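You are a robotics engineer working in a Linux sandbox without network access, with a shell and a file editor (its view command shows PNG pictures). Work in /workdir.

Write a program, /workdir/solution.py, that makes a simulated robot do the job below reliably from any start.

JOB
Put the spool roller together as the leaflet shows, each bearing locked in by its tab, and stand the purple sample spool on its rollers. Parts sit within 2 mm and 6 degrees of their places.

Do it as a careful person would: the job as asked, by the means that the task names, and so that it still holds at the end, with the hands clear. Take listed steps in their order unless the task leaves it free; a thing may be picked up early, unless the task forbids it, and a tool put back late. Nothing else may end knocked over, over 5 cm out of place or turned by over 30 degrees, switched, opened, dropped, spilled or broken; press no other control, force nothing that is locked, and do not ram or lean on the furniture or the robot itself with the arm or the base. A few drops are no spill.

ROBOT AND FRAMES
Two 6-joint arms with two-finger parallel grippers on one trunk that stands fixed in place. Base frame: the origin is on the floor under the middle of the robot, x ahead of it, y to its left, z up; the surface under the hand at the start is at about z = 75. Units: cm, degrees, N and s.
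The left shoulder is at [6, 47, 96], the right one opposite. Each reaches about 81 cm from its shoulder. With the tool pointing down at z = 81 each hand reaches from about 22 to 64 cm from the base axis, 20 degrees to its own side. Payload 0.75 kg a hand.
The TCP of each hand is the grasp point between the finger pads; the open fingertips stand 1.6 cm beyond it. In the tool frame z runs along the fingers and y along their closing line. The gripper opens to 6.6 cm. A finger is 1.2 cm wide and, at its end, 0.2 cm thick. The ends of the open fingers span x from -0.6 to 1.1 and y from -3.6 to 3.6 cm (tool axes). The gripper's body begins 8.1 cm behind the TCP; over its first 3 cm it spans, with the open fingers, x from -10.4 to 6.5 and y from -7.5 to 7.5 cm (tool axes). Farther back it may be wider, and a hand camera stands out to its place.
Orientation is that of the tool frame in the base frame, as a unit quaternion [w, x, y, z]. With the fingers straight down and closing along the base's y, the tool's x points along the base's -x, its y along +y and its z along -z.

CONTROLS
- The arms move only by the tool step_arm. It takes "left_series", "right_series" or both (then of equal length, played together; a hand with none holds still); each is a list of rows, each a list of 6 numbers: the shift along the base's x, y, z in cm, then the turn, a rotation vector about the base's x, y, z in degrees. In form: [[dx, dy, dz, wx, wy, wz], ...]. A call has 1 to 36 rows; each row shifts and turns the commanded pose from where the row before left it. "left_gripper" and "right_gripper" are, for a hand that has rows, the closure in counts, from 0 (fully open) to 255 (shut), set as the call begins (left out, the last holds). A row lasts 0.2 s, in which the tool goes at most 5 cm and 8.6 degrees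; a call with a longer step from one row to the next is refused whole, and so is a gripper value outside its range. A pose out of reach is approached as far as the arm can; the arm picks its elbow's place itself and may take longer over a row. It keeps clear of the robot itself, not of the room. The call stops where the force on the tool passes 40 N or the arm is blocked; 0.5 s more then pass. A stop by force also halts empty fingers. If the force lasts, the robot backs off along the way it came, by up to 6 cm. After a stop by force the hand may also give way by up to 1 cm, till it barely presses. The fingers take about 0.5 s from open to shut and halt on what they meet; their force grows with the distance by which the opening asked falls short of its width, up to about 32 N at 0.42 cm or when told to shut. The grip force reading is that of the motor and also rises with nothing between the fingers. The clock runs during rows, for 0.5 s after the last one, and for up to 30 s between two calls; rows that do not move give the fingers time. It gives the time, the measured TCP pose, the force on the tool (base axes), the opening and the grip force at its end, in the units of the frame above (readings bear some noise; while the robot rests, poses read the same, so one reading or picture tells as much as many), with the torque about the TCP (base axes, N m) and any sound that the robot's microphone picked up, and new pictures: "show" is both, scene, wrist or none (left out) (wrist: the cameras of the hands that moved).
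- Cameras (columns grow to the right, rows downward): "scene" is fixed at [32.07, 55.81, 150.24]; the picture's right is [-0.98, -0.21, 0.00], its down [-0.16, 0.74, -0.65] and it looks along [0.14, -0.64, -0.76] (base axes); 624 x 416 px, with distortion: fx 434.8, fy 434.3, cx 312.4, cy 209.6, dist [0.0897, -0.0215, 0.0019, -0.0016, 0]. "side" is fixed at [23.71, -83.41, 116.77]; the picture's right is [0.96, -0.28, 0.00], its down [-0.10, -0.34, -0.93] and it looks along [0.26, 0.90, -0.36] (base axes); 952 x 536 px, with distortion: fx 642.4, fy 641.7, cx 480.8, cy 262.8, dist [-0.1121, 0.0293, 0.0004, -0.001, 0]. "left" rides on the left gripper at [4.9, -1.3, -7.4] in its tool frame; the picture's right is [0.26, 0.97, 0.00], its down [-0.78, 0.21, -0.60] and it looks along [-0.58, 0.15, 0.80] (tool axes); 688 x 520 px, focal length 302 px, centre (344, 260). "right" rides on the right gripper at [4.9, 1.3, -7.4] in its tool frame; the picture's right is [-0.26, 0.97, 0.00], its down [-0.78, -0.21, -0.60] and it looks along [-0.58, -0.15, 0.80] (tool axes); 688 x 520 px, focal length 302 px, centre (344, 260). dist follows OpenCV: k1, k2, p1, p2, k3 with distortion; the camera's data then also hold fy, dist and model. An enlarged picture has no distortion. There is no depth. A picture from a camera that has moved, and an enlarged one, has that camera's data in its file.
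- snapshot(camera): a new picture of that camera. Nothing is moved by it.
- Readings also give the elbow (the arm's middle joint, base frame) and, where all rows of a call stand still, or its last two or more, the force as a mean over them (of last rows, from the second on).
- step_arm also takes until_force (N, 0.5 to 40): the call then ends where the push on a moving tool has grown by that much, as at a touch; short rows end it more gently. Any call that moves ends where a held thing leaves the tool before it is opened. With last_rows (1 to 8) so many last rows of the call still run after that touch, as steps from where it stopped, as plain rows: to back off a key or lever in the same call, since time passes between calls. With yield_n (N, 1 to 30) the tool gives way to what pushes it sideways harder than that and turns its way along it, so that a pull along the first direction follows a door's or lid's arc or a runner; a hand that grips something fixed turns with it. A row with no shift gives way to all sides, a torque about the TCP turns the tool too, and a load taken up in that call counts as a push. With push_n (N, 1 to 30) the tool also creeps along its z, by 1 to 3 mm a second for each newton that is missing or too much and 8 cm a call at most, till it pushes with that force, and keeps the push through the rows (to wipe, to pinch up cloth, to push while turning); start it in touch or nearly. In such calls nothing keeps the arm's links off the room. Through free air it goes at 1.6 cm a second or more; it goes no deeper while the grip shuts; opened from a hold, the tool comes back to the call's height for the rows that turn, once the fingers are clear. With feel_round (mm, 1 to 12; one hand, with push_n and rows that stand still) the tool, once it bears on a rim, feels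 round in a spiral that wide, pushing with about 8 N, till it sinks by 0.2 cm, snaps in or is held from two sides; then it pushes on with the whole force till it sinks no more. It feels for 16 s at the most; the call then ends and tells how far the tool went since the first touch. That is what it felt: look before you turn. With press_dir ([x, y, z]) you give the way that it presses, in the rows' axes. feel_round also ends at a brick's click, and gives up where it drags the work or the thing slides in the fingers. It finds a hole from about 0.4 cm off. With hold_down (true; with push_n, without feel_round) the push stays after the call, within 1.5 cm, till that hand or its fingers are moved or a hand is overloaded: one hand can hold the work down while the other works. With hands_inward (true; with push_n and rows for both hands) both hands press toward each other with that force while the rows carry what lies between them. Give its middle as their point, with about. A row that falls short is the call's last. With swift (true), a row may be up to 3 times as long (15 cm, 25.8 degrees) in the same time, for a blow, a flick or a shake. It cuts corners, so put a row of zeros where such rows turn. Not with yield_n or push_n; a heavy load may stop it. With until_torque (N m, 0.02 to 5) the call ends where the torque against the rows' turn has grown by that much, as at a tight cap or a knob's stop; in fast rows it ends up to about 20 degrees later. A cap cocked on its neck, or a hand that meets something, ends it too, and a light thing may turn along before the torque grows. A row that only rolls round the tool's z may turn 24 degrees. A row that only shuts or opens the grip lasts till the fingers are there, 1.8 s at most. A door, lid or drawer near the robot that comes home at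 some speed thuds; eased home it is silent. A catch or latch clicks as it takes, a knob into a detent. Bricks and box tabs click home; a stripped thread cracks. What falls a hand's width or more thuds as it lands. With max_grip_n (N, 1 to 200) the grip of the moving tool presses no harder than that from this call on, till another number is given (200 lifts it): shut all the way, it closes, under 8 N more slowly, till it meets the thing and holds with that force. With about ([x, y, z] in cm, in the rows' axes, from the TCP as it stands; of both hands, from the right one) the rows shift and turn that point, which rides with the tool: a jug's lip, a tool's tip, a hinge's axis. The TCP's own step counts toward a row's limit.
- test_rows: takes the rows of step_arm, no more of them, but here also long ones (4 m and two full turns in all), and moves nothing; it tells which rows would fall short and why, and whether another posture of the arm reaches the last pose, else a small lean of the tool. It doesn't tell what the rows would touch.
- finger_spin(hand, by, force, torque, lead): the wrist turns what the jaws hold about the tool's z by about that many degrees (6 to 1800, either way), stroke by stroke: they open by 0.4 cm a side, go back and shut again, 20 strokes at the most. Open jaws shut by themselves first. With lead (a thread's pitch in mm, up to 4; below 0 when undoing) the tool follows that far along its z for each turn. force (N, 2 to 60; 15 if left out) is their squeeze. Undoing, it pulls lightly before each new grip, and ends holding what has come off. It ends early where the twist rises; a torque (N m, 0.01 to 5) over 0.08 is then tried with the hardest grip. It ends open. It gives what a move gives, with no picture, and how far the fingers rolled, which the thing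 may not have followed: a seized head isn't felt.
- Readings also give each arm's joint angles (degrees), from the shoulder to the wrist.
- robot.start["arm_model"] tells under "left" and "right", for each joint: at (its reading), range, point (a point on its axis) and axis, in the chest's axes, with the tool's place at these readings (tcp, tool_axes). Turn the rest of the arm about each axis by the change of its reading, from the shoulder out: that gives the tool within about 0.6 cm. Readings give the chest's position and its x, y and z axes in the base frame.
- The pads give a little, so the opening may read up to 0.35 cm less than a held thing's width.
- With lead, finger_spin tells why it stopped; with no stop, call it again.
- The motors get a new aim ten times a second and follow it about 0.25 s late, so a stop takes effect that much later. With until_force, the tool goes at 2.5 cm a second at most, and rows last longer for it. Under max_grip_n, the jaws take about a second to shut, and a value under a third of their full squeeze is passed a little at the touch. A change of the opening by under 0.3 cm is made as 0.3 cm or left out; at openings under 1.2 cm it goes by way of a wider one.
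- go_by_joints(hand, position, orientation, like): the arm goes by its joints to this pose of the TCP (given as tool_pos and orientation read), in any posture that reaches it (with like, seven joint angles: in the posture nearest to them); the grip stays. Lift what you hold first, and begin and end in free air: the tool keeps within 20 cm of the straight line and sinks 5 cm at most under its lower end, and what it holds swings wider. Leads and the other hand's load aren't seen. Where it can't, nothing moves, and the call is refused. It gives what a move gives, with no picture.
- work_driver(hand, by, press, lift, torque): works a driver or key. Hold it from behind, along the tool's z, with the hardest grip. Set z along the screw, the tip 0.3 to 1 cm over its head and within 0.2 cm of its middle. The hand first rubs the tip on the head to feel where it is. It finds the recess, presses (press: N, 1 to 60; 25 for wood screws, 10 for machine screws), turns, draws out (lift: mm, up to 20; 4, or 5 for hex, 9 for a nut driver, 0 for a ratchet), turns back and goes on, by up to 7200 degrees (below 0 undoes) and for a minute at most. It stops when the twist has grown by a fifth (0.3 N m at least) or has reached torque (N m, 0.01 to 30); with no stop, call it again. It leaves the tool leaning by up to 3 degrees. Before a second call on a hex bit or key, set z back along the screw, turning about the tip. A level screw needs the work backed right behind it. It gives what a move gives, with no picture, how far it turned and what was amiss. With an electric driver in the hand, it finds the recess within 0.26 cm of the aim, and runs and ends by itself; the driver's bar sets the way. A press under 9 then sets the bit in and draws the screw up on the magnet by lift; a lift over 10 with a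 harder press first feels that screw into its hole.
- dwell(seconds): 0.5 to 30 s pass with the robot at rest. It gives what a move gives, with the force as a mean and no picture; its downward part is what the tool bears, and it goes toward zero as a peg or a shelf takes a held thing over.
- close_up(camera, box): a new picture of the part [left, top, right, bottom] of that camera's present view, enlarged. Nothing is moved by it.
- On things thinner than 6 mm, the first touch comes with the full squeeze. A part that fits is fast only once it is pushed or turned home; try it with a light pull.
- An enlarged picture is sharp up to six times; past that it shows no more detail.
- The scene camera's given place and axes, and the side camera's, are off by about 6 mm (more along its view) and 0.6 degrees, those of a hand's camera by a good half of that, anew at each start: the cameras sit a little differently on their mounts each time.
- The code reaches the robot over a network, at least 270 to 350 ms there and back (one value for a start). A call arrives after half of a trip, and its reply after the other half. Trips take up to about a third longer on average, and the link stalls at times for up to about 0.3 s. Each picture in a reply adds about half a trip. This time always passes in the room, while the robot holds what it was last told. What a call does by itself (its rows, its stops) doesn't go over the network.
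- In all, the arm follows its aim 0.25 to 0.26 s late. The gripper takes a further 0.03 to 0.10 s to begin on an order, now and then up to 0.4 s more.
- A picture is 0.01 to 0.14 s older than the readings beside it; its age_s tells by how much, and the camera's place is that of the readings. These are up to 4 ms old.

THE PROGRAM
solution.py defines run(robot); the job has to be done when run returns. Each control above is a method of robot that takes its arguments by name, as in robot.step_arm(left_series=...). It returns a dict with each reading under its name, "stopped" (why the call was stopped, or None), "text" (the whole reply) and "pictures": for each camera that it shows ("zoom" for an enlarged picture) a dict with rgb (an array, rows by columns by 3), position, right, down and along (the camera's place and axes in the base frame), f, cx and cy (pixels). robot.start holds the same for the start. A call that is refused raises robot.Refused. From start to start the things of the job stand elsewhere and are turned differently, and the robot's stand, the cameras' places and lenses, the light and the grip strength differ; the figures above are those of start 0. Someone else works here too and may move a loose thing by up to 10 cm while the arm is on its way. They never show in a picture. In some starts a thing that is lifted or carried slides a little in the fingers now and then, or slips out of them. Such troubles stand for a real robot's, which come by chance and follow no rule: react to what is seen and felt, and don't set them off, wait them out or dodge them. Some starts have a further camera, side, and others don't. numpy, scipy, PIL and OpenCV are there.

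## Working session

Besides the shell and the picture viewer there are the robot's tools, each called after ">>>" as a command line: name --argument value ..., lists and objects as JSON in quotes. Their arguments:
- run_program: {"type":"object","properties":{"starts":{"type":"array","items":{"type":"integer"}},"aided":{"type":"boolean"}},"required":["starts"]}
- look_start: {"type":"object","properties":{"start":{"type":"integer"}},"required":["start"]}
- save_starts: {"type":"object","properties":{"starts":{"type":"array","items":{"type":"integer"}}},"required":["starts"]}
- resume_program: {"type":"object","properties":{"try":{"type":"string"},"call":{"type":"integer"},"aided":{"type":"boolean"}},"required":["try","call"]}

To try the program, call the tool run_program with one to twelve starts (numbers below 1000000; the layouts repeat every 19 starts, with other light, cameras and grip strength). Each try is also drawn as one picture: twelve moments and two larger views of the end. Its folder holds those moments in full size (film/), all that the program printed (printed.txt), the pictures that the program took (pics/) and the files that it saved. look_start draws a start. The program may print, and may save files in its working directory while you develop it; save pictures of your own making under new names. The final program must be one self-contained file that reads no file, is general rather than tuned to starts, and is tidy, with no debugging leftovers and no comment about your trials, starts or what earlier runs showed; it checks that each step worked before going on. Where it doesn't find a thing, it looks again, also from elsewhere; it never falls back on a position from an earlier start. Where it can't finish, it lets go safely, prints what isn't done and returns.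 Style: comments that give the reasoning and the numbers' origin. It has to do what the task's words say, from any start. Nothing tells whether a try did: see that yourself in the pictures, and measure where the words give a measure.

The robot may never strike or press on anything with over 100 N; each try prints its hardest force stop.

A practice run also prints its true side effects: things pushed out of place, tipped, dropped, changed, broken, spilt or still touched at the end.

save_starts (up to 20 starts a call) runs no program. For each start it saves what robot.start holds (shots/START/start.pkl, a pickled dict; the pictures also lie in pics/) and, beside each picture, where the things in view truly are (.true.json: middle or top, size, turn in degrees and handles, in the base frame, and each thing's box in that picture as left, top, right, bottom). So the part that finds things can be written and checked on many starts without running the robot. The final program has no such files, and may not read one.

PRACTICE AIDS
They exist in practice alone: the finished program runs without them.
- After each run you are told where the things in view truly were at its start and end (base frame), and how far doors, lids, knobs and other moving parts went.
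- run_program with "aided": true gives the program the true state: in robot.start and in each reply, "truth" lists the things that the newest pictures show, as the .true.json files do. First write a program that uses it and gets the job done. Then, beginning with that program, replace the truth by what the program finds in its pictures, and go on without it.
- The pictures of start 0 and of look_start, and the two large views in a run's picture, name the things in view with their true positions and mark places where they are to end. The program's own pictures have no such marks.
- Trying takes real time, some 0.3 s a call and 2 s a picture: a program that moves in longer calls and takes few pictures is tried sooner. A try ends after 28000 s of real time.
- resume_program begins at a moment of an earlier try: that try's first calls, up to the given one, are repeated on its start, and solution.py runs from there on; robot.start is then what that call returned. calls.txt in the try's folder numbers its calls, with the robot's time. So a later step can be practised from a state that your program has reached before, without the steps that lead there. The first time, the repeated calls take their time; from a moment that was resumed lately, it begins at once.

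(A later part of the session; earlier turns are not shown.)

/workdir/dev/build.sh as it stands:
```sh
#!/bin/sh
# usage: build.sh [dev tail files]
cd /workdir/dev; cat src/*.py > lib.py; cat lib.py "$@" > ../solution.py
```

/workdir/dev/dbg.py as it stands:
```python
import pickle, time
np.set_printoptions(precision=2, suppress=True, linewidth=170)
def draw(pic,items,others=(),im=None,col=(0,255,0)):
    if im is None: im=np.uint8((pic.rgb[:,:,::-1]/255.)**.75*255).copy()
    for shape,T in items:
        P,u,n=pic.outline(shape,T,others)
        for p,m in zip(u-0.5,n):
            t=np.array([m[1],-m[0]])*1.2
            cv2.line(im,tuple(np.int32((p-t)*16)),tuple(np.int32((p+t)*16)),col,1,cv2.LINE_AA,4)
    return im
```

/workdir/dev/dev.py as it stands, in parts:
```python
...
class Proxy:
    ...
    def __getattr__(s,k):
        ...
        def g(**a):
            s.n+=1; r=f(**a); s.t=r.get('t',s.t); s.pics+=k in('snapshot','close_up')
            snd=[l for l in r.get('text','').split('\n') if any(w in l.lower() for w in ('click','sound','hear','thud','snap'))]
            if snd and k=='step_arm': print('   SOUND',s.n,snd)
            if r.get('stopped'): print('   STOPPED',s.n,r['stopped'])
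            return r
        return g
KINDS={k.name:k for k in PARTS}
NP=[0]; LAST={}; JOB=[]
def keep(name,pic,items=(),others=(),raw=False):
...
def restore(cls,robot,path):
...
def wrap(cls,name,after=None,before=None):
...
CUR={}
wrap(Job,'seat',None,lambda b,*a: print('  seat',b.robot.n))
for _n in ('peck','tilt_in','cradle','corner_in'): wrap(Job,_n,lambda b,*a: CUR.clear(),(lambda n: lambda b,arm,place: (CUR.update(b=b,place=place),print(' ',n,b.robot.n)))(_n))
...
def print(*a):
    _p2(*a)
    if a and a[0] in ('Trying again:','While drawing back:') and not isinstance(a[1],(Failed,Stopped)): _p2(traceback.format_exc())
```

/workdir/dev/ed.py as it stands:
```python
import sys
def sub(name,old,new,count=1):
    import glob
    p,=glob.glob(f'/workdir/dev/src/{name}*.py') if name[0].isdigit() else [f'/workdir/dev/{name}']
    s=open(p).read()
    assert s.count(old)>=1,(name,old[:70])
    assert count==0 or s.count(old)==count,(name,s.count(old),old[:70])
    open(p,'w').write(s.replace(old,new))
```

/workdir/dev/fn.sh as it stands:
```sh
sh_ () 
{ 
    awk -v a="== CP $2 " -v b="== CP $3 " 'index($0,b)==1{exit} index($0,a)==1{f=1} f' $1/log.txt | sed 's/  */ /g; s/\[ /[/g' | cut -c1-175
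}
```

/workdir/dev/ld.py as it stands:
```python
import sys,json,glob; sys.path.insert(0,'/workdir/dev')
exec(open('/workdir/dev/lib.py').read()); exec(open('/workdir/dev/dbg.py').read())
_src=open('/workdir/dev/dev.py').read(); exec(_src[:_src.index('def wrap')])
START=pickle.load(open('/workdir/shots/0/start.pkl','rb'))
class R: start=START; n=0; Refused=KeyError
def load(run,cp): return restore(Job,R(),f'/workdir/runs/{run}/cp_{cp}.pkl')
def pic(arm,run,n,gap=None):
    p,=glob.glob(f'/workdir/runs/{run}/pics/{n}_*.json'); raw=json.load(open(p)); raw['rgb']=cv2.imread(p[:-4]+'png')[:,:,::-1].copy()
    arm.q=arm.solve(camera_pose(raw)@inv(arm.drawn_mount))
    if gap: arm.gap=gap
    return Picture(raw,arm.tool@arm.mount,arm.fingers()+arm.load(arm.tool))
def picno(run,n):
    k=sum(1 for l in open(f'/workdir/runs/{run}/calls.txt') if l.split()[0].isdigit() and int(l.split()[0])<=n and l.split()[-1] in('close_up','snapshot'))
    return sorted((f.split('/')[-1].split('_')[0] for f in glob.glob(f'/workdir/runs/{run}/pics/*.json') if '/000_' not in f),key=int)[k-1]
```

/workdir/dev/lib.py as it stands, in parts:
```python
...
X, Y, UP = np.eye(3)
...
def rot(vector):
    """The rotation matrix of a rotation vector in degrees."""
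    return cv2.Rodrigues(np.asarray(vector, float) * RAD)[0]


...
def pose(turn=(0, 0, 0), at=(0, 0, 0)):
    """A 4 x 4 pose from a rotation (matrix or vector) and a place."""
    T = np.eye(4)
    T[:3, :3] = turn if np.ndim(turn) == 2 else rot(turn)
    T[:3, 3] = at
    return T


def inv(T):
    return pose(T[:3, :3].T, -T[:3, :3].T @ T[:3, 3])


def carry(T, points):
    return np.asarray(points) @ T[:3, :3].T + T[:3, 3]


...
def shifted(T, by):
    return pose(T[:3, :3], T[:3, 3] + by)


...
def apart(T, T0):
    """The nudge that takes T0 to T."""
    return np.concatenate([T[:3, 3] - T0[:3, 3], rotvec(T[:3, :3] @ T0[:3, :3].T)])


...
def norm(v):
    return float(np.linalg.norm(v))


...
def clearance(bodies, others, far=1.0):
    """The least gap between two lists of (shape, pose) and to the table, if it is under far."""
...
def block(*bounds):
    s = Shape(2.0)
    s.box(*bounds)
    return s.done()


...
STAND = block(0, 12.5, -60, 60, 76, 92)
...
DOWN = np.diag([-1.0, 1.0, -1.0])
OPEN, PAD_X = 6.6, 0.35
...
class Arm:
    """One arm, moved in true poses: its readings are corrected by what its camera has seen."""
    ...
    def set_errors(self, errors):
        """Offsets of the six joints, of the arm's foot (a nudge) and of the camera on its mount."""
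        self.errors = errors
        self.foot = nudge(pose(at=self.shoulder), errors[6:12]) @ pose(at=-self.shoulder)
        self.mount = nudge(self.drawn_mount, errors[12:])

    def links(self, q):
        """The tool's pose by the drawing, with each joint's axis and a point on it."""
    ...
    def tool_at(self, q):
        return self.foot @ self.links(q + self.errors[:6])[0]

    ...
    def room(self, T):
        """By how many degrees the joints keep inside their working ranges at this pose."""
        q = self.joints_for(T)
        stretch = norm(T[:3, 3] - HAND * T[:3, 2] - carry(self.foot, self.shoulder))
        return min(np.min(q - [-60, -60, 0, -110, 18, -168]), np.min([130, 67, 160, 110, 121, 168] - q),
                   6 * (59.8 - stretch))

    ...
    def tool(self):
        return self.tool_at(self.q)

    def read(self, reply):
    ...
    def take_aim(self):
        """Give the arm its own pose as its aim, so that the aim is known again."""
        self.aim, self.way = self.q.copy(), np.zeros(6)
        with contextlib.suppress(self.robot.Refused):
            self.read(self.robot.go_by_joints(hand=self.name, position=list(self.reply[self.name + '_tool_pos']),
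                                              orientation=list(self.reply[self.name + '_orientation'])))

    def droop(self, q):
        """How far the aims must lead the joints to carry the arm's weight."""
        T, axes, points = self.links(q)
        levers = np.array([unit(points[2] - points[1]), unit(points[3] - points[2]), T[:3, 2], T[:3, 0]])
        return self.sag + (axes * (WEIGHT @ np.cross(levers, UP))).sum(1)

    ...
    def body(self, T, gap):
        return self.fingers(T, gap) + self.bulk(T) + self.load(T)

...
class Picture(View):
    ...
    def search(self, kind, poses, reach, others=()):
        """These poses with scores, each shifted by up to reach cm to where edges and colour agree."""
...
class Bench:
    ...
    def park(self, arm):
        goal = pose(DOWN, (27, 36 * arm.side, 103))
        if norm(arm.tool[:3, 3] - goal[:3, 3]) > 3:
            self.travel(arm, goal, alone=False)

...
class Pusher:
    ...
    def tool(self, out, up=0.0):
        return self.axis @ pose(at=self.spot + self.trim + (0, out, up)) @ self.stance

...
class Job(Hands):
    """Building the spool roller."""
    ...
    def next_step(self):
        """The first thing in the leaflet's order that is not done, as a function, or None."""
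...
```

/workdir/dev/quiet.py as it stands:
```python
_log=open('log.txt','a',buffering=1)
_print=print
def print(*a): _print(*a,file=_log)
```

```bash
cd /workdir/dev; python3 -c "
import pickle
s=pickle.load(open('/workdir/shots/0/start.pkl','rb'))
for a in ('left','right'): print(s['arm_model'][a]['range'], s['arm_model'][a]['at'])
"
cat > t14.py <<'E'
exec(open('ld.py').read())
class Halt(Exception): pass
def fake(arm,path,*a,**k):
    print(arm.name,'from',arm.q,'aim',arm.aim,'sag',arm.sag,len(path))
    for q in path[::max(1,len(path)//8)]+path[-1:]: print('   ',q,arm.tool_at(q)[:3,3],'room %.0f'%arm.room(arm.tool_at(q)))
    arm.q=path[-1].copy(); arm.aim=arm.q.copy()
Arm.follow=fake
def stop(*a,**k): raise Halt
Arm.picture=stop
for run,cp,after in (('028_start104',427,432),('028_start102',699,703)):
    b=load(run,cp)
    try: b.next_step()()
    except Halt: pass
    b=load(run,after)
    print('after',[ (a.name,a.q,a.tool[:3,3]) for a in b.arms])
E
python3 t14.py
```

```text
[[-175.0, 175.0], [-104.0, 70.0], [0.0, 0.0], [2.0, 178.0], [-175.0, 175.0], [-105.0, 126.0], [-175.0, 175.0]] [53.37, 24.53, 0.01, 59.91, 0.04, 96.92, 53.18]
[[-175.0, 175.0], [-104.0, 70.0], [0.0, 0.0], [2.0, 178.0], [-175.0, 175.0], [-105.0, 126.0], [-175.0, 175.0]] [40.87, 8.36, 0.0, 82.96, 0.06, 89.93, 40.59]
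right from [ 37.61  25.99 118.39  82.69  39.17 -41.51] aim [ 37.78  24.99 118.16  83.79  39.03 -42.11] sag [ 0.22 -0.19  0.08  0.46 -0.33 -0.09] 17
    [ 37.04  23.11 118.41  77.77  41.83 -37.63] [ 32.96 -10.66  84.52] room 24
    [ 35.9   17.33 118.45  67.94  47.14 -29.86] [ 31.78 -11.82  87.96] room 29
    [ 34.77  11.56 118.48  58.11  52.46 -22.1 ] [ 30.56 -13.73  90.83] room 34
    [ 33.63   5.79 118.52  48.27  57.78 -14.33] [ 29.48 -16.3   93.21] room 40
    [ 32.49   0.02 118.55  38.44  63.09  -6.57] [ 28.64 -19.45  95.23] room 41
    [ 31.35  -5.75 118.59  28.61  68.41   1.2 ] [ 28.05 -23.07  97.05] room 41
    [ 30.22 -11.52 118.63  18.78  73.73   8.97] [ 27.67 -27.1   98.85] room 41
    [ 29.08 -17.29 118.66   8.94  79.04  16.73] [ 27.38 -31.44 100.8 ] room 41
    [ 27.94 -23.07 118.7   -0.89  84.36  24.5 ] [ 27. -36. 103.] room 37
    [ 27.94 -23.07 118.7   -0.89  84.36  24.5 ] [ 27. -36. 103.] room 37
left from [ 42.53  23.58 123.76 103.25  31.74 -41.95] aim [ 42.14  22.52 124.07 105.08  32.46 -43.79] sag [-0.09  0.01  0.2   0.52  0.14 -0.65] 25
    [ 43.27  23.9  122.44  98.69  33.71 -33.99] [30.65  8.14 82.66] room 11
    [ 45.49  24.88 118.48  85.01  39.64 -10.12] [27.54  6.44 83.13] room 22
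    [ 47.71  25.85 114.53  71.32  45.57  13.76] [24.62  6.   83.1 ] room 28
    [ 49.92  26.82 110.58  57.64  51.5   37.63] [22.37  6.67 82.69] room 34
    [ 52.14  27.8  106.62  43.96  57.43  61.51] [21.18  8.16 82.12] room 39
    [ 54.36  28.77 102.67  30.28  63.36  85.38] [21.25 10.08 81.68] room 38
    [ 56.58  29.75  98.72  16.6   69.29 109.26] [22.57 12.04 81.68] room 37
    [ 58.79  30.72  94.76   2.92  75.22 133.13] [24.95 13.65 82.41] room 35
    [ 61.01  31.69  90.81 -10.76  81.15 157.01] [28.01 14.67 84.11] room 11
    [ 61.01  31.69  90.81 -10.76  81.15 157.01] [28.01 14.67 84.11] room 11
after [('left', array([ 49.89,  24.64, 102.37,  38.94,  65.69,  68.97]), array([22.94,  8.88, 85.99])), ('right', array([ 27.99, -23.52, 118.71,  -0.61,  83.83,  24.04]), array([ 27.06, -35.84, 103.18]))]
left from [ 33.36  45.04  58.46  30.78  61.12 115.25] aim [ 33.22  42.8   58.47  31.2   60.99 114.86] sag [ 0.06 -0.14  0.17  0.12 -0.13 -0.19] 21
    [ 33.    41.8   61.32  29.47  62.22 111.1 ] [50.42  7.19 89.86] room 25
    [ 32.28  35.32  67.03  26.84  64.41 102.8 ] [48.97  9.74 92.48] room 32
    [31.56 28.84 72.74 24.21 66.59 94.5 ] [47.25 12.44 94.86] room 38
    [30.84 22.37 78.45 21.59 68.78 86.2 ] [45.29 15.27 96.97] room 45
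    [30.11 15.89 84.16 18.96 70.97 77.9 ] [43.11 18.18 98.8 ] room 50
    [29.39  9.41 89.87 16.33 73.16 69.6 ] [ 40.74  21.17 100.33] room 48
    [28.67  2.93 95.58 13.7  75.35 61.3 ] [ 38.19  24.18 101.53] room 46
    [ 27.95  -3.54 101.29  11.07  77.54  53.  ] [ 35.51  27.2  102.4 ] room 43
    [ 27.23 -10.02 107.     8.45  79.73  44.7 ] [ 32.73  30.2  102.94] room 41
    [ 26.51 -16.5  112.71   5.82  81.92  36.4 ] [ 29.88  33.14 103.14] room 39
    [ 25.79 -22.98 118.41   3.19  84.11  28.1 ] [ 27.  36. 103.] room 37
    [ 25.79 -22.98 118.41   3.19  84.11  28.1 ] [ 27.  36. 103.] room 37
right from [ 26.43 -24.06 118.97   2.18  82.29  28.37] aim [ 25.98 -25.05 119.33   2.38  82.09  27.55] sag [-0.14 -0.59  0.64  0.09 -0.35 -0.26] 18
    [ 25.76 -19.14 113.82   2.45  83.77  35.91] [ 28.98 -35.18 103.83] room 37
    [ 24.4   -9.31 103.51   2.99  86.73  50.97] [ 33.15 -33.7  104.36] room 34
    [23.04  0.52 93.2   3.53 89.7  66.04] [ 37.36 -32.43 104.04] room 31
    [21.69 10.35 82.9   4.07 92.66 81.1 ] [ 41.48 -31.43 102.87] room 28
    [20.33 20.18 72.59  4.61 95.62 96.17] [ 45.36 -30.74 100.91] room 25
    [ 18.97  30.01  62.28   5.15  98.59 111.23] [ 48.86 -30.39  98.23] room 22
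    [ 17.62  39.85  51.98   5.69 101.55 126.3 ] [ 51.83 -30.4   94.91] room 18
    [ 16.26  49.68  41.67   6.23 104.51 141.36] [ 54.17 -30.74  91.06] room 8
    [ 14.9   59.51  31.36   6.77 107.48 156.43] [ 55.78 -31.41  86.82] room 1
    [ 14.22  64.43  26.21   7.04 108.96 163.96] [ 56.28 -31.86  84.6 ] room -2
after [('left', array([ 25.99, -23.45, 118.62,   3.29,  83.92,  28.19]), array([ 26.88,  35.93, 103.09])), ('right', array([ 14.17,  66.19,  18.92,   7.39, 112.59, 164.78]), array([ 56.98, -31.64,  86.35]))]
```

```bash
cd /workdir/dev; cat > e22.py <<'E'
def pick(robot,cands):
    t=robot.start['t']; best=None
    for run,n in cands:
        for l in open(f'/workdir/runs/{run}/calls.txt'):
            w=l.split()
            if w and w[0]==str(n):
                d=abs(float(w[1])-t)
                if best is None or d<best[0]: best=(d,run,n)
    print('picked',best,t); return f'/workdir/runs/{best[1]}/cp_{best[2]}.pkl'
class P2(Proxy):
    def __getattr__(s,k):
        f=Proxy.__getattr__(s,k)
        def g(**a):
            t=s.t
            try: r=f(**a)
            except s.Refused as e: print('REFUSED',k,e); raise
            if k=='step_arm':
                n=len(a.get('left_series') or a['right_series'])
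                extra=[l for l in r['text'].split('\n') if not l.startswith(('left_','right_','chest','t:'))]
                print('   call',s.n,'rows',n,'dt %.1f'%(r['t']-t),extra)
            return r
        return g
def _no(self,n): raise KeyboardInterrupt('stop')
Job.recover=_no
def run(robot):
    b=restore(Job,P2(robot),pick(robot,[('028_start104',427),('028_start102',699),('028_start102',316),('028_start104',796)]))
    try: b.next_step()()
    except (Failed,Stopped) as e: print('FAILED',e,[(a.q,a.tool[:3,3]) for a in b.arms])
E
./build.sh dbg.py quiet.py dev.py e22.py; python3 lint.py
```

```text
undefined set()
attrs set()
unused ['run'] []
```

View /workdir/start0/pics/000_side.png

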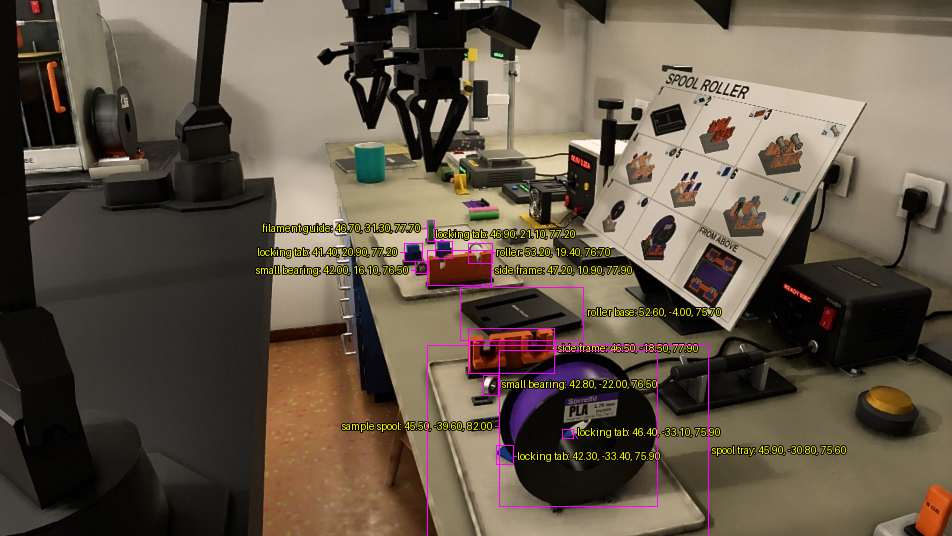

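>>> resume_program --try "028_start104" --call 427

```text
start 104: the program ran to its end; ended at 896 s after 4 calls; force stops 0; side effects: none; picture: runs/029_start104/film.png
truly, at the start (base frame, cm): roller base middle [35.3, -0.3, 75.7], turned -85.0 degrees; side frame middle [32.7, 12.9, 77.9], turned 88.0 degrees; roller middle [39.1, 21.0, 76.7], turned -92.0 degrees; small bearing middle [27.8, 18.4, 76.5], turned -92.0 degrees; locking tab middle [27.5, 23.2, 77.2], turned -92.0 degrees; small bearing middle [32.8, 18.2, 76.5], turned -92.0 degrees; locking tab middle [33.0, 23.0, 77.2], turned -92.0 degrees; side frame middle [32.0, -15.2, 77.9], turned -91.0 degrees; roller middle [38.1, -23.6, 76.7], turned -91.0 degrees; small bearing middle [26.9, -20.4, 76.5], turned -91.0 degrees; locking tab middle [26.3, -25.2, 77.2], turned -91.0 degrees; small bearing middle [31.9, -20.5, 76.5], turned -91.0 degrees; locking tab middle [31.8, -25.3, 77.2], turned -91.0 degrees; filament guide middle [33.3, 33.2, 77.7], turned -92.0 degrees; sample spool middle [31.7, -36.3, 82.0], turned -91.0 degrees; spool tray middle [31.8, -27.5, 75.6], turned -91.0 degrees
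truly, at the end (base frame, cm): roller base middle [35.1, -0.3, 75.7], turned -85.0 degrees; side frame middle [34.7, 4.0, 77.9], turned 95.0 degrees; roller middle [38.1, -0.1, 78.8], turned -85.0 degrees; small bearing middle [27.9, 18.3, 76.5], turned -92.0 degrees; locking tab middle [27.5, 23.2, 77.2], turned -92.0 degrees; small bearing middle [31.8, 3.2, 78.8], turned -85.0 degrees; locking tab middle [33.0, 23.0, 77.2], turned -92.0 degrees; side frame middle [35.5, -4.6, 77.9], turned -85.0 degrees; roller middle [32.1, -0.6, 78.8], turned 95.0 degrees; small bearing middle [32.5, -4.4, 78.8], turned 95.0 degrees; locking tab middle [26.3, -25.2, 77.2], turned -91.0 degrees; small bearing middle [32.9, -9.2, 75.3], turned 180.0 degrees; locking tab middle [31.8, -25.3, 77.2], turned -91.0 degrees; filament guide middle [33.3, 33.2, 77.7], turned -92.0 degrees; sample spool middle [31.7, -36.3, 82.0], turned -91.0 degrees; roller tray middle [33.1, 25.2, 75.6], turned -92.0 degrees
truly, parts that move: insert press knob slides from 0 (shut) to 75 (open) mm: -0 at the start, -0 to -0 on the way, -0 at the end
```

```bash
cd /workdir/runs; ls -d 029*; cut -c1-420 029_start104/log.txt
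```

```text
029_start104
picked (0.0, '028_start104', 427) 883.6
== CP 427 build_in bearing t 0 cpu 1 pics 0
   call 428 rows 20 dt 890.2 ["right joints allow a turn about the tool's z of: [150.0, -200.0]"]
   call 429 rows 36 dt 3.9 ["left hand out of reach, approached as far as the arm can: row 15 (row 15: the arm would meet the robot's body; short by 0.7 cm and 6.0 degrees)", "left joints allow a turn about the tool's z of: [100.0, 0.0]"]
   call 430 rows 1 dt 1.1 ["left joints allow a turn about the tool's z of: [100.0, 0.0]"]
REFUSED go_by_joints it found no way there; nothing moved
FAILED the left arm is held back [(array([ 52.52,  28.26, 105.09,  40.62,  59.52,  67.74]), array([21.19,  8.51, 82.09])), (array([ 27.8 , -23.37, 118.67,  -0.4 ,  83.87,  24.05]), array([ 27.08, -35.84, 103.14]))]
```

```bash
cd /workdir/dev; cat > t14.py <<'E'
exec(open('ld.py').read())
b=load('028_start104',427)
a=b.left
q=np.array([ 52.52,  28.26, 105.09,  40.62,  59.52,  67.74])
T=a.tool_at(q); print(T)
for s,U in a.body(T,OPEN):
    P=carry(U,s.skin); m=(P[:,2]<92)&(P[:,2]>70)
    print(clearance([(s,U)],[(STAND,np.eye(4))],20), P[m][P[m][:,0].argmin()] if m.any() else None, P[P[:,0].argmin()])
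E
python3 t14.py; grep -n "STAND\b" src/*; cat ../start0/pics/000_side.json
```

```text
[[-0.67 -0.57 -0.47 21.19]
 [-0.52  0.82 -0.26  8.51]
 [ 0.53  0.07 -0.84 82.09]
 [ 0.    0.    0.    1.  ]]
5.446007828482877 [21.81  4.97 81.07] [21.81  4.97 81.07]
5.115588877278256 [17.64 13.49 87.33] [17.64 13.49 87.33]
4.262402119366312 [18.9   8.67 91.74] [18.83  9.1  92.06]
10.753415123572118 None [ 14.29  30.58 118.06]
src/20_shapes.py:357:STAND = block(0, 12.5, -60, 60, 76, 92)
src/70_cell.py:11:        self.things, self.trays, self.walls = [], [], [(STAND, np.eye(4))]
{"position": [23.71, -83.41, 116.77], "right": [0.9612, -0.276, 0.0], "down": [-0.0987, -0.3439, -0.9338], "along": [0.2577, 0.8975, -0.3578], "f": 642.4, "cx": 480.8, "cy": 262.8, "fy": 641.7, "dist": [-0.1121, 0.0293, 0.0004, -0.001, 0], "model": "radial", "age_s": 0.033}
```

```bash
cd /workdir/dev; python3 - <<'E'
import json,numpy as np,cv2
c=json.load(open('../start0/pics/000_side.json'))
K=np.array([[c['f'],0,c['cx']],[0,c['fy'],c['cy']],[0,0,1]])
R=np.array([c['right'],c['down'],c['along']]).T
for px in [(274,178),(262,530),(268,350),(100,178)]:
    u=cv2.undistortPoints(np.array([[px]],float),K,np.array(c['dist']))[0,0]
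    d=R@np.r_[u,1]
    print(px,[np.round(np.array(c['position'])+d*(z-c['position'][2])/d[2],1) for z in (80,83.3,86)])
E
grep -l "robot's body" ../runs/*/log.txt ../runs/*/printed.txt 2>/dev/null | head
```

```text
(274, 178) [array([17. , 79.9, 80. ]), array([17.6, 65.2, 83.3]), array([18.1, 53.2, 86. ])]
(262, 530) [array([ 17.8, -42.4,  80. ]), array([ 18.3, -46.1,  83.3]), array([ 18.8, -49.1,  86. ])]
(268, 350) [array([ 17.8, -12.1,  80. ]), array([ 18.3, -18.5,  83.3]), array([ 18.7, -23.8,  86. ])]
(100, 178) [array([-27.8,  95.4,  80. ]), array([-23.2,  79.4,  83.3]), array([-19.4,  66.2,  86. ])]
../runs/029_start104/log.txt
../runs/006_start1/printed.txt
```

```bash
cd /workdir/dev; cat > e23.py <<'E'
import re
def run(robot):
    b=Job(Proxy(robot)); a=b.left
    for arm in b.arms: arm.take_aim()
    b.park(b.right)
    out=[]
    for yaw,lean,z in [(y,l,z) for y in (-90,-45,0,45,90,135) for l in (0,35,-25) for z in (77,80,84,90)]:
        T=pose(rot((0,lean,0))@rot((0,0,yaw))@DOWN,(32,8,z))
        T0=a.links(a.aim)[0]
        mid=shifted(T,UP*(100-z))
        rows=[apart(mid,T0).tolist(),apart(T,mid).tolist()]+[[-0.6,0,0,0,0,0]]*33
        try: r=robot.test_rows(left_series=rows)
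        except robot.Refused as e: print(yaw,lean,z,'refused',e); continue
        print(yaw,lean,z,r['text'][:260].replace('\n',' | '))
        out.append((T,r['text']))
    pickle.dump(out,open('body.pkl','wb'))
E
./build.sh dbg.py quiet.py dev.py e23.py
```

```text
(no output)
```

>>> run_program --starts '[0]'

```text
start 0: the program ran to its end; ended at 30 s after 75 calls; force stops 0; side effects: none; picture: runs/030_start0/film.png
truly, at the start (base frame, cm): roller base middle [52.6, -4.0, 75.7], turned -78.0 degrees; side frame middle [47.2, 10.9, 77.9], turned 91.0 degrees; roller middle [53.2, 19.4, 76.7], turned -89.0 degrees; small bearing middle [42.0, 16.1, 76.5], turned -89.0 degrees; locking tab middle [41.4, 20.9, 77.2], turned -89.0 degrees; small bearing middle [47.0, 16.3, 76.5], turned -89.0 degrees; locking tab middle [46.9, 21.1, 77.2], turned -89.0 degrees; side frame middle [46.5, -18.5, 77.9], turned -93.0 degrees; roller middle [53.3, -31.1, 76.7], turned -123.0 degrees; small bearing middle [42.8, -22.0, 76.5], turned -51.0 degrees; locking tab middle [42.3, -33.4, 75.9], turned 32.0 degrees; small bearing middle [46.3, -23.8, 76.5], turned -93.0 degrees; locking tab middle [46.4, -33.1, 75.9], turned -10.0 degrees; filament guide middle [46.7, 31.3, 77.7], turned -89.0 degrees; sample spool middle [45.5, -39.6, 82.0], turned -93.0 degrees; spool tray middle [45.9, -30.8, 75.6], turned -93.0 degrees
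truly, at the end (base frame, cm): roller base middle [52.6, -4.0, 75.7], turned -78.0 degrees; side frame middle [47.2, 10.9, 77.9], turned 91.0 degrees; roller middle [53.2, 19.4, 76.7], turned -89.0 degrees; small bearing middle [42.0, 16.1, 76.5], turned -89.0 degrees; locking tab middle [41.4, 20.9, 77.2], turned -89.0 degrees; small bearing middle [47.0, 16.3, 76.5], turned -89.0 degrees; locking tab middle [46.9, 21.1, 77.2], turned -89.0 degrees; side frame middle [46.5, -18.5, 77.9], turned -93.0 degrees; roller middle [53.3, -31.1, 76.7], turned -123.0 degrees; small bearing middle [42.8, -22.0, 76.5], turned -51.0 degrees; locking tab middle [42.3, -33.4, 75.9], turned 32.0 degrees; small bearing middle [46.3, -23.8, 76.5], turned -93.0 degrees; locking tab middle [46.4, -33.1, 75.9], turned -10.0 degrees; filament guide middle [46.7, 31.3, 77.7], turned -89.0 degrees; sample spool middle [45.5, -39.6, 82.0], turned -93.0 degrees; roller tray middle [46.9, 23.3, 75.6], turned -89.0 degrees
```

```bash
cd /workdir/runs; head -8 030_start0/log.txt | cut -c1-300; cd ../dev; cat > t14.py <<'E'
exec(open('ld.py').read())
import re
b=load('028_start104',427); a=b.left; a.set_errors(np.zeros(18))
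D=[]
for T,text in pickle.load(open('../runs/030_start0/body.pkl','rb')):
    m=re.search(r"row (\d+)[^;]*robot's body",text)
    if m: D.append((int(m.group(1)),shifted(T,-0.6*(int(m.group(1))-2)*X)))
print(len(D))
best=[]
for x,z in itertools.product(np.arange(14,21,0.5),np.arange(80,90,0.5)):
    S=np.array([[1,0,0,x],[0,0,1,z]],float)
    c=[]
    for n,T in D:
        if n<=2: continue
        P=np.vstack([carry(U,s.skin) for s,U in a.body(T,OPEN)[:3]])
        d=np.linalg.norm(np.maximum(np.c_[P[:,0]-x,P[:,2]-z],0),axis=1).min()
        c.append(d)
    best.append((np.std(c)+ (9 if min(c)<=0 else 0),x,z,np.mean(c),np.min(c),np.max(c)))
for r in sorted(best)[:5]: print(np.array(r))
print([ (n,round(T[0,3],1),T[2,3]) for n,T in D])
E
python3 t14.py
```

```text
-90 0 77 left hand would fall short: row 17, 18, 19, 20, 21, 22, 23, 24, 25, 26, 27, 28, 29, 30, 31, 32, 33, 34, 35 (row 17: the arm would meet the robot's body; short by 0.8 cm and 0.0 degrees; no clear posture reaches the last pose from here)
-90 0 80 left hand would fall short: row 17, 18, 19, 20, 21, 22, 23, 24, 25, 26, 27, 28, 29, 30, 31, 32, 33, 34, 35 (row 17: the arm would meet the robot's body; short by 0.5 cm and 0.0 degrees; no clear posture reaches the last pose from here)
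-90 0 84 left hand would fall short: row 20, 21, 22, 23, 24, 25, 26, 27, 28, 29, 30, 31, 32, 33, 34, 35 (row 20: the arm would meet the robot's body; short by 0.5 cm and 0.0 degrees; no clear posture reaches the last pose from here)
-90 0 90 every row is in reach
-90 35 77 left hand would fall short: row 20, 21, 22, 23, 24, 25, 26, 27, 28, 29, 30, 31, 32, 33, 34, 35 (row 20: the arm would meet the robot's body; short by 0.5 cm and 0.0 degrees; no clear posture reaches the last pose from here)
-90 35 80 left hand would fall short: row 20, 21, 22, 23, 24, 25, 26, 27, 28, 29, 30, 31, 32, 33, 34, 35 (row 20: the arm would meet the robot's body; short by 0.4 cm and 0.0 degrees; no clear posture reaches the last pose from here)
-90 35 84 left hand would fall short: row 30, 31, 32, 33, 34, 35 (row 30: the arm would meet the robot's body; short by 0.8 cm and 0.0 degrees; no clear posture reaches the last pose from here)
-90 35 90 every row is in reach
42
[ 0.34 15.5  82.5   1.57  0.87  2.01]
[ 0.34 16.   83.    0.98  0.3   1.45]
[ 0.35 16.   82.5   1.17  0.37  1.65]
[ 0.35 15.   82.    2.16  1.45  2.71]
[ 0.37 15.5  82.    1.76  0.95  2.36]
[(17, np.float64(23.0), np.float64(77.0)), (17, np.float64(23.0), np.float64(80.0)), (20, np.float64(21.2), np.float64(84.0)), (20, np.float64(21.2), np.float64(77.0)), (20, np.float64(21.2), np.float64(80.0)), (30, np.float64(15.2), np.float64(84.0)), (8, np.float64(28.4), np.float64(77.0)), (10, np.float64(27.2), np.float64(80.0)), (18, np.float64(22.4), np.float64(84.0)), (16, np.float64(23.6), np.float64(77.0)), (18, np.float64(22.4), np.float64(80.0)), (21, np.float64(20.6), np.float64(84.0)), (21, np.float64(20.6), np.float64(77.0)), (21, np.float64(20.6), np.float64(80.0)), (27, np.float64(17.0), np.float64(84.0)), (10, np.float64(27.2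), np.float64(77.0)), (14, np.float64(24.8), np.float64(80.0)), (19, np.float64(21.8), np.float64(84.0)), (22, np.float64(20.0), np.float64(77.0)), (23, np.float64(19.4), np.float64(80.0)), (25, np.float64(18.2), np.float64(84.0)), (25, np.float64(18.2), np.float64(77.0)), (24, np.float64(18.8), np.float64(80.0)), (24, np.float64(18.8), np.float64(84.0)), (11, np.float64(26.6), np.float64(77.0)), (19, np.float64(21.8), np.float64(80.0)), (25, np.float64(18.2), np.float64(84.0)), (16, np.float64(23.6), np.float64(77.0)), (18, np.float64(22.4), np.float64(80.0)), (21, np.float64(20.6), np.float64(84.0)), (21, np.float64(20.6), np.float64(77.0)), (21, np.float64(20.6), np.float64(80.0)), (27, np.float64(17.0), np.float64(84.0)), (10, np.float64(27.2), np.float64(77.0)), (14, np.float64(24.8), np.float64(80.0)), (19, np.float64(21.8), np.float64(84.0)), (17, np.float64(23.0), np.float64(77.0)), (17, np.float64(23.0), np.float64(80.0)), (20, np.float64(21.2), np.float64(84.0)), (20, np.float64(21.2), np.float64(77.0)), (20, np.float64(21.2), np.float64(80.0)), (30, np.float64(15.2), np.float64(84.0))]
```

```bash
cd /workdir/dev; cat > t14.py <<'E'
exec(open('ld.py').read())
b=load('028_start104',427); a=b.left; print(a.errors); a.set_errors(np.zeros(18))
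q=np.array([ 52.52,  28.26, 105.09,  40.62,  59.52,  67.74])
T=a.tool_at(q); print(T)
for s,U in a.body(T,OPEN):
    P=carry(U,s.skin); d=np.linalg.norm(np.maximum(np.c_[P[:,0]-15.5,P[:,2]-82.5],0),axis=1); print(d.min(),P[d.argmin()])
E
python3 t14.py; ls ../runs/029_start104/film | head -3; ls ../shots/9/pics ../runs/028_start104/pics | head -12
```

```text
[ 0.72 -0.28 -0.03 -1.77 -1.31 -2.55 -0.12 -0.12 -0.09  0.17  0.12 -0.05  0.19 -0.04 -0.25 -0.03 -0.09  0.05]
[[-0.61 -0.62 -0.49 21.25]
 [-0.56  0.78 -0.28  8.67]
 [ 0.56  0.11 -0.82 82.51]
 [ 0.    0.    0.    1.  ]]
6.5285101002777886 [22.03  5.19 81.4 ]
2.312509503447938 [17.81 10.48 82.13]
8.58214925375684 [21.08 17.39 89.02]
18.93136362429066 [27.06 14.61 97.49]
00_0s.png
01_38s.png
02_68s.png
../runs/028_start104/pics:
000_left.json
000_left.png
000_right.json
000_right.png
000_scene.json
000_scene.png
000_side.json
000_side.png
008_zoom.json
008_zoom.png
009_zoom.json
```

```bash
cd /workdir/dev; ./build.sh dbg.py quiet.py dev.py e22.py
```

```text
(no output)
```

>>> resume_program --try "028_start102" --call 316

```text
start 102: the program ran to its end; ended at 787 s after 36 calls; force stops 0; side effects: none; picture: runs/031_start102/film.png
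truly, at the start (base frame, cm): roller base middle [50.1, -4.6, 75.7], turned 72.0 degrees; side frame middle [51.7, 10.5, 77.9], turned 95.0 degrees; roller middle [57.1, 19.3, 76.7], turned -85.0 degrees; small bearing middle [46.2, 15.4, 76.5], turned -85.0 degrees; locking tab middle [45.3, 20.1, 77.2], turned -85.0 degrees; small bearing middle [51.2, 15.8, 76.5], turned -85.0 degrees; locking tab middle [50.8, 20.6, 77.2], turned -85.0 degrees; side frame middle [51.8, -19.2, 77.9], turned -90.0 degrees; roller middle [58.0, -27.5, 76.7], turned -90.0 degrees; small bearing middle [46.8, -26.6, 76.5], turned 52.0 degrees; locking tab middle [46.3, -29.3, 77.2], turned -90.0 degrees; small bearing middle [53.6, -24.6, 76.5], turned 1.0 degrees; locking tab middle [53.7, -30.4, 76.3], turned 121.0 degrees; filament guide middle [49.9, 30.8, 77.7], turned -85.0 degrees; sample spool middle [51.9, -40.3, 82.0], turned -90.0 degrees; spool tray middle [51.8, -31.5, 75.6], turned -90.0 degrees
truly, at the end (base frame, cm): roller base middle [48.1, -2.2, 75.7], turned -89.0 degrees; side frame middle [48.0, 2.1, 77.9], turned 91.0 degrees; roller middle [51.1, -2.2, 78.8], turned -89.0 degrees; small bearing middle [46.3, 15.4, 76.5], turned -85.0 degrees; locking tab middle [45.4, 20.1, 77.2], turned -85.0 degrees; small bearing middle [51.2, 15.8, 76.5], turned -85.0 degrees; locking tab middle [50.8, 20.6, 77.2], turned -85.0 degrees; side frame middle [48.2, -6.5, 77.9], turned -89.0 degrees; roller middle [45.1, -2.3, 78.8], turned 91.0 degrees; small bearing middle [46.8, -26.6, 76.5], turned 53.0 degrees; locking tab middle [46.6, -29.2, 77.2], turned -91.0 degrees; small bearing middle [53.6, -24.6, 76.5], turned 1.0 degrees; locking tab middle [53.9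, -30.4, 76.3], turned 120.0 degrees; filament guide middle [49.9, 30.8, 77.7], turned -85.0 degrees; sample spool middle [51.9, -40.3, 82.0], turned -90.0 degrees; roller tray middle [50.7, 22.8, 75.6], turned -85.0 degrees
```

>>> resume_program --try "028_start102" --call 699

```text
start 102: the program ran to its end; ended at 1501 s after 4 calls; force stops 0; side effects: none; picture: runs/032_start102/film.png
truly, at the start (base frame, cm): roller base middle [50.1, -4.6, 75.7], turned 72.0 degrees; side frame middle [51.7, 10.5, 77.9], turned 95.0 degrees; roller middle [57.1, 19.3, 76.7], turned -85.0 degrees; small bearing middle [46.2, 15.4, 76.5], turned -85.0 degrees; locking tab middle [45.3, 20.1, 77.2], turned -85.0 degrees; small bearing middle [51.2, 15.8, 76.5], turned -85.0 degrees; locking tab middle [50.8, 20.6, 77.2], turned -85.0 degrees; side frame middle [51.8, -19.2, 77.9], turned -90.0 degrees; roller middle [58.0, -27.5, 76.7], turned -90.0 degrees; small bearing middle [46.8, -26.6, 76.5], turned 52.0 degrees; locking tab middle [46.3, -29.3, 77.2], turned -90.0 degrees; small bearing middle [53.6, -24.6, 76.5], turned 1.0 degrees; locking tab middle [53.7, -30.4, 76.3], turned 121.0 degrees; filament guide middle [49.9, 30.8, 77.7], turned -85.0 degrees; sample spool middle [51.9, -40.3, 82.0], turned -90.0 degrees; spool tray middle [51.8, -31.5, 75.6], turned -90.0 degrees
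truly, at the end (base frame, cm): roller base middle [48.3, -2.8, 75.7], turned -90.0 degrees; side frame middle [48.3, 1.5, 77.9], turned 90.0 degrees; roller middle [51.3, -2.8, 78.8], turned -90.0 degrees; locking tab middle [51.3, 1.5, 80.0], turned -90.0 degrees; small bearing middle [45.3, 1.0, 78.8], turned -90.0 degrees; locking tab middle [45.2, 1.6, 80.0], turned -90.0 degrees; side frame middle [48.3, -7.1, 77.9], turned -90.0 degrees; roller middle [45.3, -2.8, 78.8], turned 90.0 degrees; small bearing middle [45.3, -6.7, 78.8], turned -91.0 degrees; locking tab middle [45.7, -4.3, 80.4], turned 126.0 degrees; small bearing middle [51.3, -6.7, 78.8], turned 90.0 degrees; locking tab middle [54.1, -30.4, 76.3], turned 120.0 degrees; filament guide middle [50.1, 30.8, 77.7], turned -85.0 degrees; sample spool middle [52.0, -40.3, 82.0], turned -91.0 degrees; spool tray middle [52.2, -31.5, 75.6], turned -91.0 degrees; soldering iron middle [77.5, -29.0, 78.9], turned -90.0 degrees
truly, parts that move: brass insert slides from 0 (shut) to 3 (open) mm: 0 at the start, 0 to 0 on the way, 0 at the end
```

```bash
cd /workdir/runs; for d in 031* 032*; do echo $d; grep -v "^   call.*\[\"\(left\|right\) joints allow[^\"]*\"\]" $d/log.txt | cut -c1-330; grep "^   call" $d/log.txt | tail -3 | cut -c1-100; done
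```

```text
031_start102
picked (0.0, '028_start102', 316) 708.8
== CP 316 build_in roller t 0 cpu 1 pics 0
  look roller True [56.94 19.29 76.7 ] [ 0.09 -0.02  0.   -0.07 -0.01  0.03] sp 0.04 sh 0.92 vw 1.00 col 0.99 p001_look_roller
 take 320 left roller cost 4.1 w 1.80 gap 2.70 lean 12 [56.94 19.29 76.7 ]
  last look 0.99 p002_lastlook
  took gap 1.67 miss [-0.   -0.02  0.   -0.1   0.   -0.  ]
  hold 332 True [-0.05  0.    0.01  0.06 -0.37  0.26] raw [-0.07  0.01  0.06  0.07 -0.37  0.26] lean 27  sp 0.29 sh 0.91 vw 0.82 col 0.69 p003_hold
  assembly 334 left True [ 0.04 -0.2   0.04 -0.44  0.04 -0.2 ] z 75.00 whole 0.88 sp 0.05 sh 0.94 vw 0.54 col 0.98 p004_asm
  tilt_in 335
     glide 340 [  0.03  -0.11   2.97 -12.24   0.    -0.03] F [-0.6  1.3  1.3]
     glide 341 [  0.12   0.31   2.67 -11.89   0.19  -0.08] F [ 5.1 -6.6 -2.4]
     glide 342 [ 0.16  0.13  2.22 -0.58 -0.15  0.4 ] F [-1.9  1.9  1.1]
     glide 343 [ 0.27 -0.03  1.83 -0.59 -0.78 -0.06] F [-2.5  2.4  1.2]
  seat 343
     glide 344 [ 0.22 -0.06  1.69 -0.2  -0.19  0.18] F [-7.4  7.7  1.3]
     press 345 [-0.06  0.32  0.83  0.8   0.63  0.2 ] F [ 3.1 -2.1  4.1]
     press 346 [-0.15  0.77  0.01  1.37  1.06  0.23] F [ 1.1 -4.4  3.2]
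  assembly 351 left True [-0.16  0.7  -0.01  0.47 -0.03  1.46] z 74.99 whole 0.85 sp 0.00 sh 0.92 vw 0.71 col 0.96 p005_asm
  sits 352 left roller True [-0.02  0.04 -0.03 -0.46 -0.   -0.71]  sp 0.00 sh 0.93 vw 0.67 col 0.96 p006_sits
   call 348 rows 4 dt 1.8 ["left joints allow a turn about the tool's z of: [140.0, -210.0]"]
   call 349 rows 11 dt 3.1 ["left joints allow a turn about the tool's z of: [140.0, -200.0]"]
   call 350 rows 4 dt 1.9 ["left joints allow a turn about the tool's z of: [140.0, -200.0]"]
032_start102
picked (0.40000000000009095, '028_start102', 699) 1482.6
== CP 699 build_in tab t 0 cpu 1 pics 0
FAILED the right arm is held back [(array([ 26.08, -23.41, 118.58,   3.08,  84.02,  28.42]), array([ 26.88,  35.97, 103.09])), (array([ 14.26,  66.5 ,  19.87,   7.19, 112.04, 164.45]), array([ 56.83, -31.66,  85.61]))]
   call 700 rows 24 dt 1489.7 ["left joints allow a turn about the tool's z of: [200.0, -140.0]"]
   call 701 rows 36 dt 8.3 ["right joints allow a turn about the tool's z of: [10.0, -340.0]"]
   call 702 rows 3 dt 1.5 ["right joints allow a turn about the tool's z of: [10.0, -340.0]"]
```

```bash
cd /workdir/dev; cat > t14.py <<'E'
import glob,pickle,numpy as np
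np.set_printoptions(precision=2,suppress=True,linewidth=170)
for run in ('028_start102','028_start105'):
    print(run)
    for f in sorted(glob.glob(f'../runs/{run}/cp_*.pkl'),key=lambda f:int(f.split('_')[-1][:-4]))[::2]:
        d=pickle.load(open(f,'rb'))
        print(d['n'],*[a['esag'] if a['held'] is not None else a['sag'] for a in d['arms']],*[np.round(a['q'][1:3]) for a in d['arms']])
E
python3 t14.py
```

```text
028_start102
0 [0. 0. 0. 0. 0. 0.] [0. 0. 0. 0. 0. 0.] [12. 74.] [ 6. 85.]
166 [-0.16  0.2  -0.21  0.21 -0.03 -0.22] [ 0.15  0.01  1.17 -0.14 -0.42 -0.24] [-23. 118.] [53. 54.]
204 [-0.1   0.23 -0.44  0.21  0.16 -0.35] [ 0.11 -0.22  0.33 -0.07 -0.13  0.12] [38. 72.] [-23. 119.]
275 [ 0.03  0.57 -0.76  0.1   0.16 -0.12] [-0.06 -0.44  0.75  0.01 -0.19  0.03] [-23. 117.] [47. 47.]
335 [ 0.25  0.73 -1.   -0.21  0.35  0.42] [-0.2  -0.43  0.73  0.05 -0.31 -0.3 ] [57. 36.] [-24. 119.]
387 [ 0.05 -0.04 -0.2  -0.21  0.18  0.01] [-0.2  -0.43  0.73  0.05 -0.31 -0.3 ] [38. 75.] [-24. 119.]
461 [-0.02  0.08 -0.36 -0.3   0.09  0.5 ] [ 0.01 -0.23  0.48  0.13 -0.15 -0.41] [40. 91.] [35. 99.]
523 [ 0.06  0.03 -0.07 -0.05  0.18  0.4 ] [-0.2  -0.5   0.9  -0.1  -0.46 -0.37] [-23. 118.] [40. 71.]
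618 [ 0.08  0.04  0.02 -0.12  0.09  0.34] [-0.11 -0.78  0.67  0.09 -0.45 -0.18] [-23. 118.] [47. 47.]
699 [ 0.06 -0.14  0.17  0.12 -0.13 -0.19] [-0.14 -0.59  0.64  0.09 -0.35 -0.26] [45. 58.] [-24. 119.]
770 [ 0.01 -0.03  0.12  0.09 -0.08 -0.21] [-0.07  0.04 -0.03 -0.17  0.03 -0.19] [-23. 119.] [41. 88.]
823 [-0.12 -0.46  0.46  0.01 -0.17 -0.08] [ 0.    0.13 -0.03 -0.09 -0.16  0.11] [-23. 119.] [ -9. 128.]
028_start105
0 [0. 0. 0. 0. 0. 0.] [0. 0. 0. 0. 0. 0.] [22. 55.] [ 6. 84.]
118 [ 0.05 -0.03  0.13  0.02  0.13  0.01] [ 0.06  0.1  -0.21  0.03  0.03  0.17] [-23. 119.] [61. 31.]
175 [ 0.08  0.05 -0.17  0.02  0.18 -0.16] [ 0.01 -0.06  0.1  -0.02 -0.02  0.22] [-23. 118.] [41. 61.]
241 [ 0.1   0.09 -0.23  0.06  0.26 -0.17] [ 0.08 -0.03  0.16  0.13 -0.1   0.25] [48. 57.] [-23. 118.]
308 [ 0.1   0.04 -0.13 -0.12  0.21  0.17] [ 0.15 -0.11  0.14  0.04 -0.29  0.24] [36. 78.] [-23. 118.]
376 [ 0.05  0.19 -0.18 -0.04  0.03  0.18] [ 0.17 -0.33  0.16  0.06 -0.1   0.24] [-24. 119.] [29. 90.]
460 [ 0.24  0.16  0.02  0.11 -0.13  0.05] [ 0.37 -0.21  0.13  0.02 -0.13  0.41] [-23. 118.] [28. 90.]
540 [ 0.24  0.16  0.02  0.11 -0.13  0.05] [ 0.34 -0.13 -0.06  0.01  0.14  0.62] [-23. 118.] [40. 60.]
625 [ 0.28 -0.11  0.31  0.38 -0.45 -0.31] [ 0.34 -0.03 -0.02  0.01  0.08  0.57] [42. 65.] [-23. 118.]
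688 [ 0.1   0.01  0.07  0.13 -0.11 -0.11] [ 0.39  0.26 -0.24 -0.02  0.2   0.56] [-23. 119.] [32. 52.]
```

```bash
cd /workdir/dev; cat > /tmp/e1.py <<'E'
from ed import sub
sub('20',"STAND = block(0, 12.5, -60, 60, 76, 92)","TRUNK = block(0, 17.5, -60, 60, 70, 84.5)")
sub('70',"[(STAND, np.eye(4))]","[(TRUNK, np.eye(4))]")
sub('30',"inv(self.foot) @ T, 15)","inv(self.foot) @ T, 18)")
sub('85',"""gives the arm.\"\"\"
        for _ in range(6):
""","""gives the arm.\"\"\"
        for arm in self.arms:
            # An empty hand needs under 0.3 degrees; more means that the robot's aim has strayed from ours.
            if np.abs(arm.sag).max() > 0.45:
                arm.take_aim()
                arm.sag = np.zeros(6)
        for _ in range(6):
""")
E
PYTHONPATH=. python3 /tmp/e1.py
python3 - <<'E'
s=open('/workdir/dev/dev.py').read()
s=s.replace("""            if r.get('stopped'): print('   STOPPED',s.n,r['stopped'])
""","""            if r.get('stopped'): print('   STOPPED',s.n,r['stopped'])
            for l in r.get('text','').split('\\n'):
                if 'out of reach' in l: print('   SHORT',s.n,l[:170])
""")
s=s.replace("wrap(Job,'seat',None","wrap(Arm,'take_aim',None,lambda a: print('  take_aim',a.robot.n,a.name,'q',a.q,'slack',a.aim-a.q-a.droop(a.q),'sag',a.sag))\nwrap(Job,'seat',None",1)
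open('/workdir/dev/dev.py','w').write(s)
E
cd ../runs; . ../dev/fn.sh; grep -n "== CP\|Trying" 028_start100/log.txt | head -12; sh_ 028_start100 185 207 | head -50
```

```text
1:== CP 0 get_ready t 0 cpu 1 pics 0
51:== CP 90 place_base t 232 cpu 41 pics 49
59:== CP 114 build_in frame t 274 cpu 43 pics 54
73:== CP 141 build_in frame t 326 cpu 47 pics 61
90:== CP 173 build_in roller t 388 cpu 51 pics 68
107:== CP 204 build_in roller t 456 cpu 56 pics 75
128:Trying again: the roller does not go down
130:== CP 235 build_in roller t 527 cpu 59 pics 80
148:== CP 258 build_in bearing t 569 cpu 60 pics 84
160:== CP 284 build_in bearing t 634 cpu 68 pics 91
173:== CP 313 push_home bearing t 692 cpu 73 pics 98
201:== CP 358 build_in bearing t 766 cpu 80 pics 106
```

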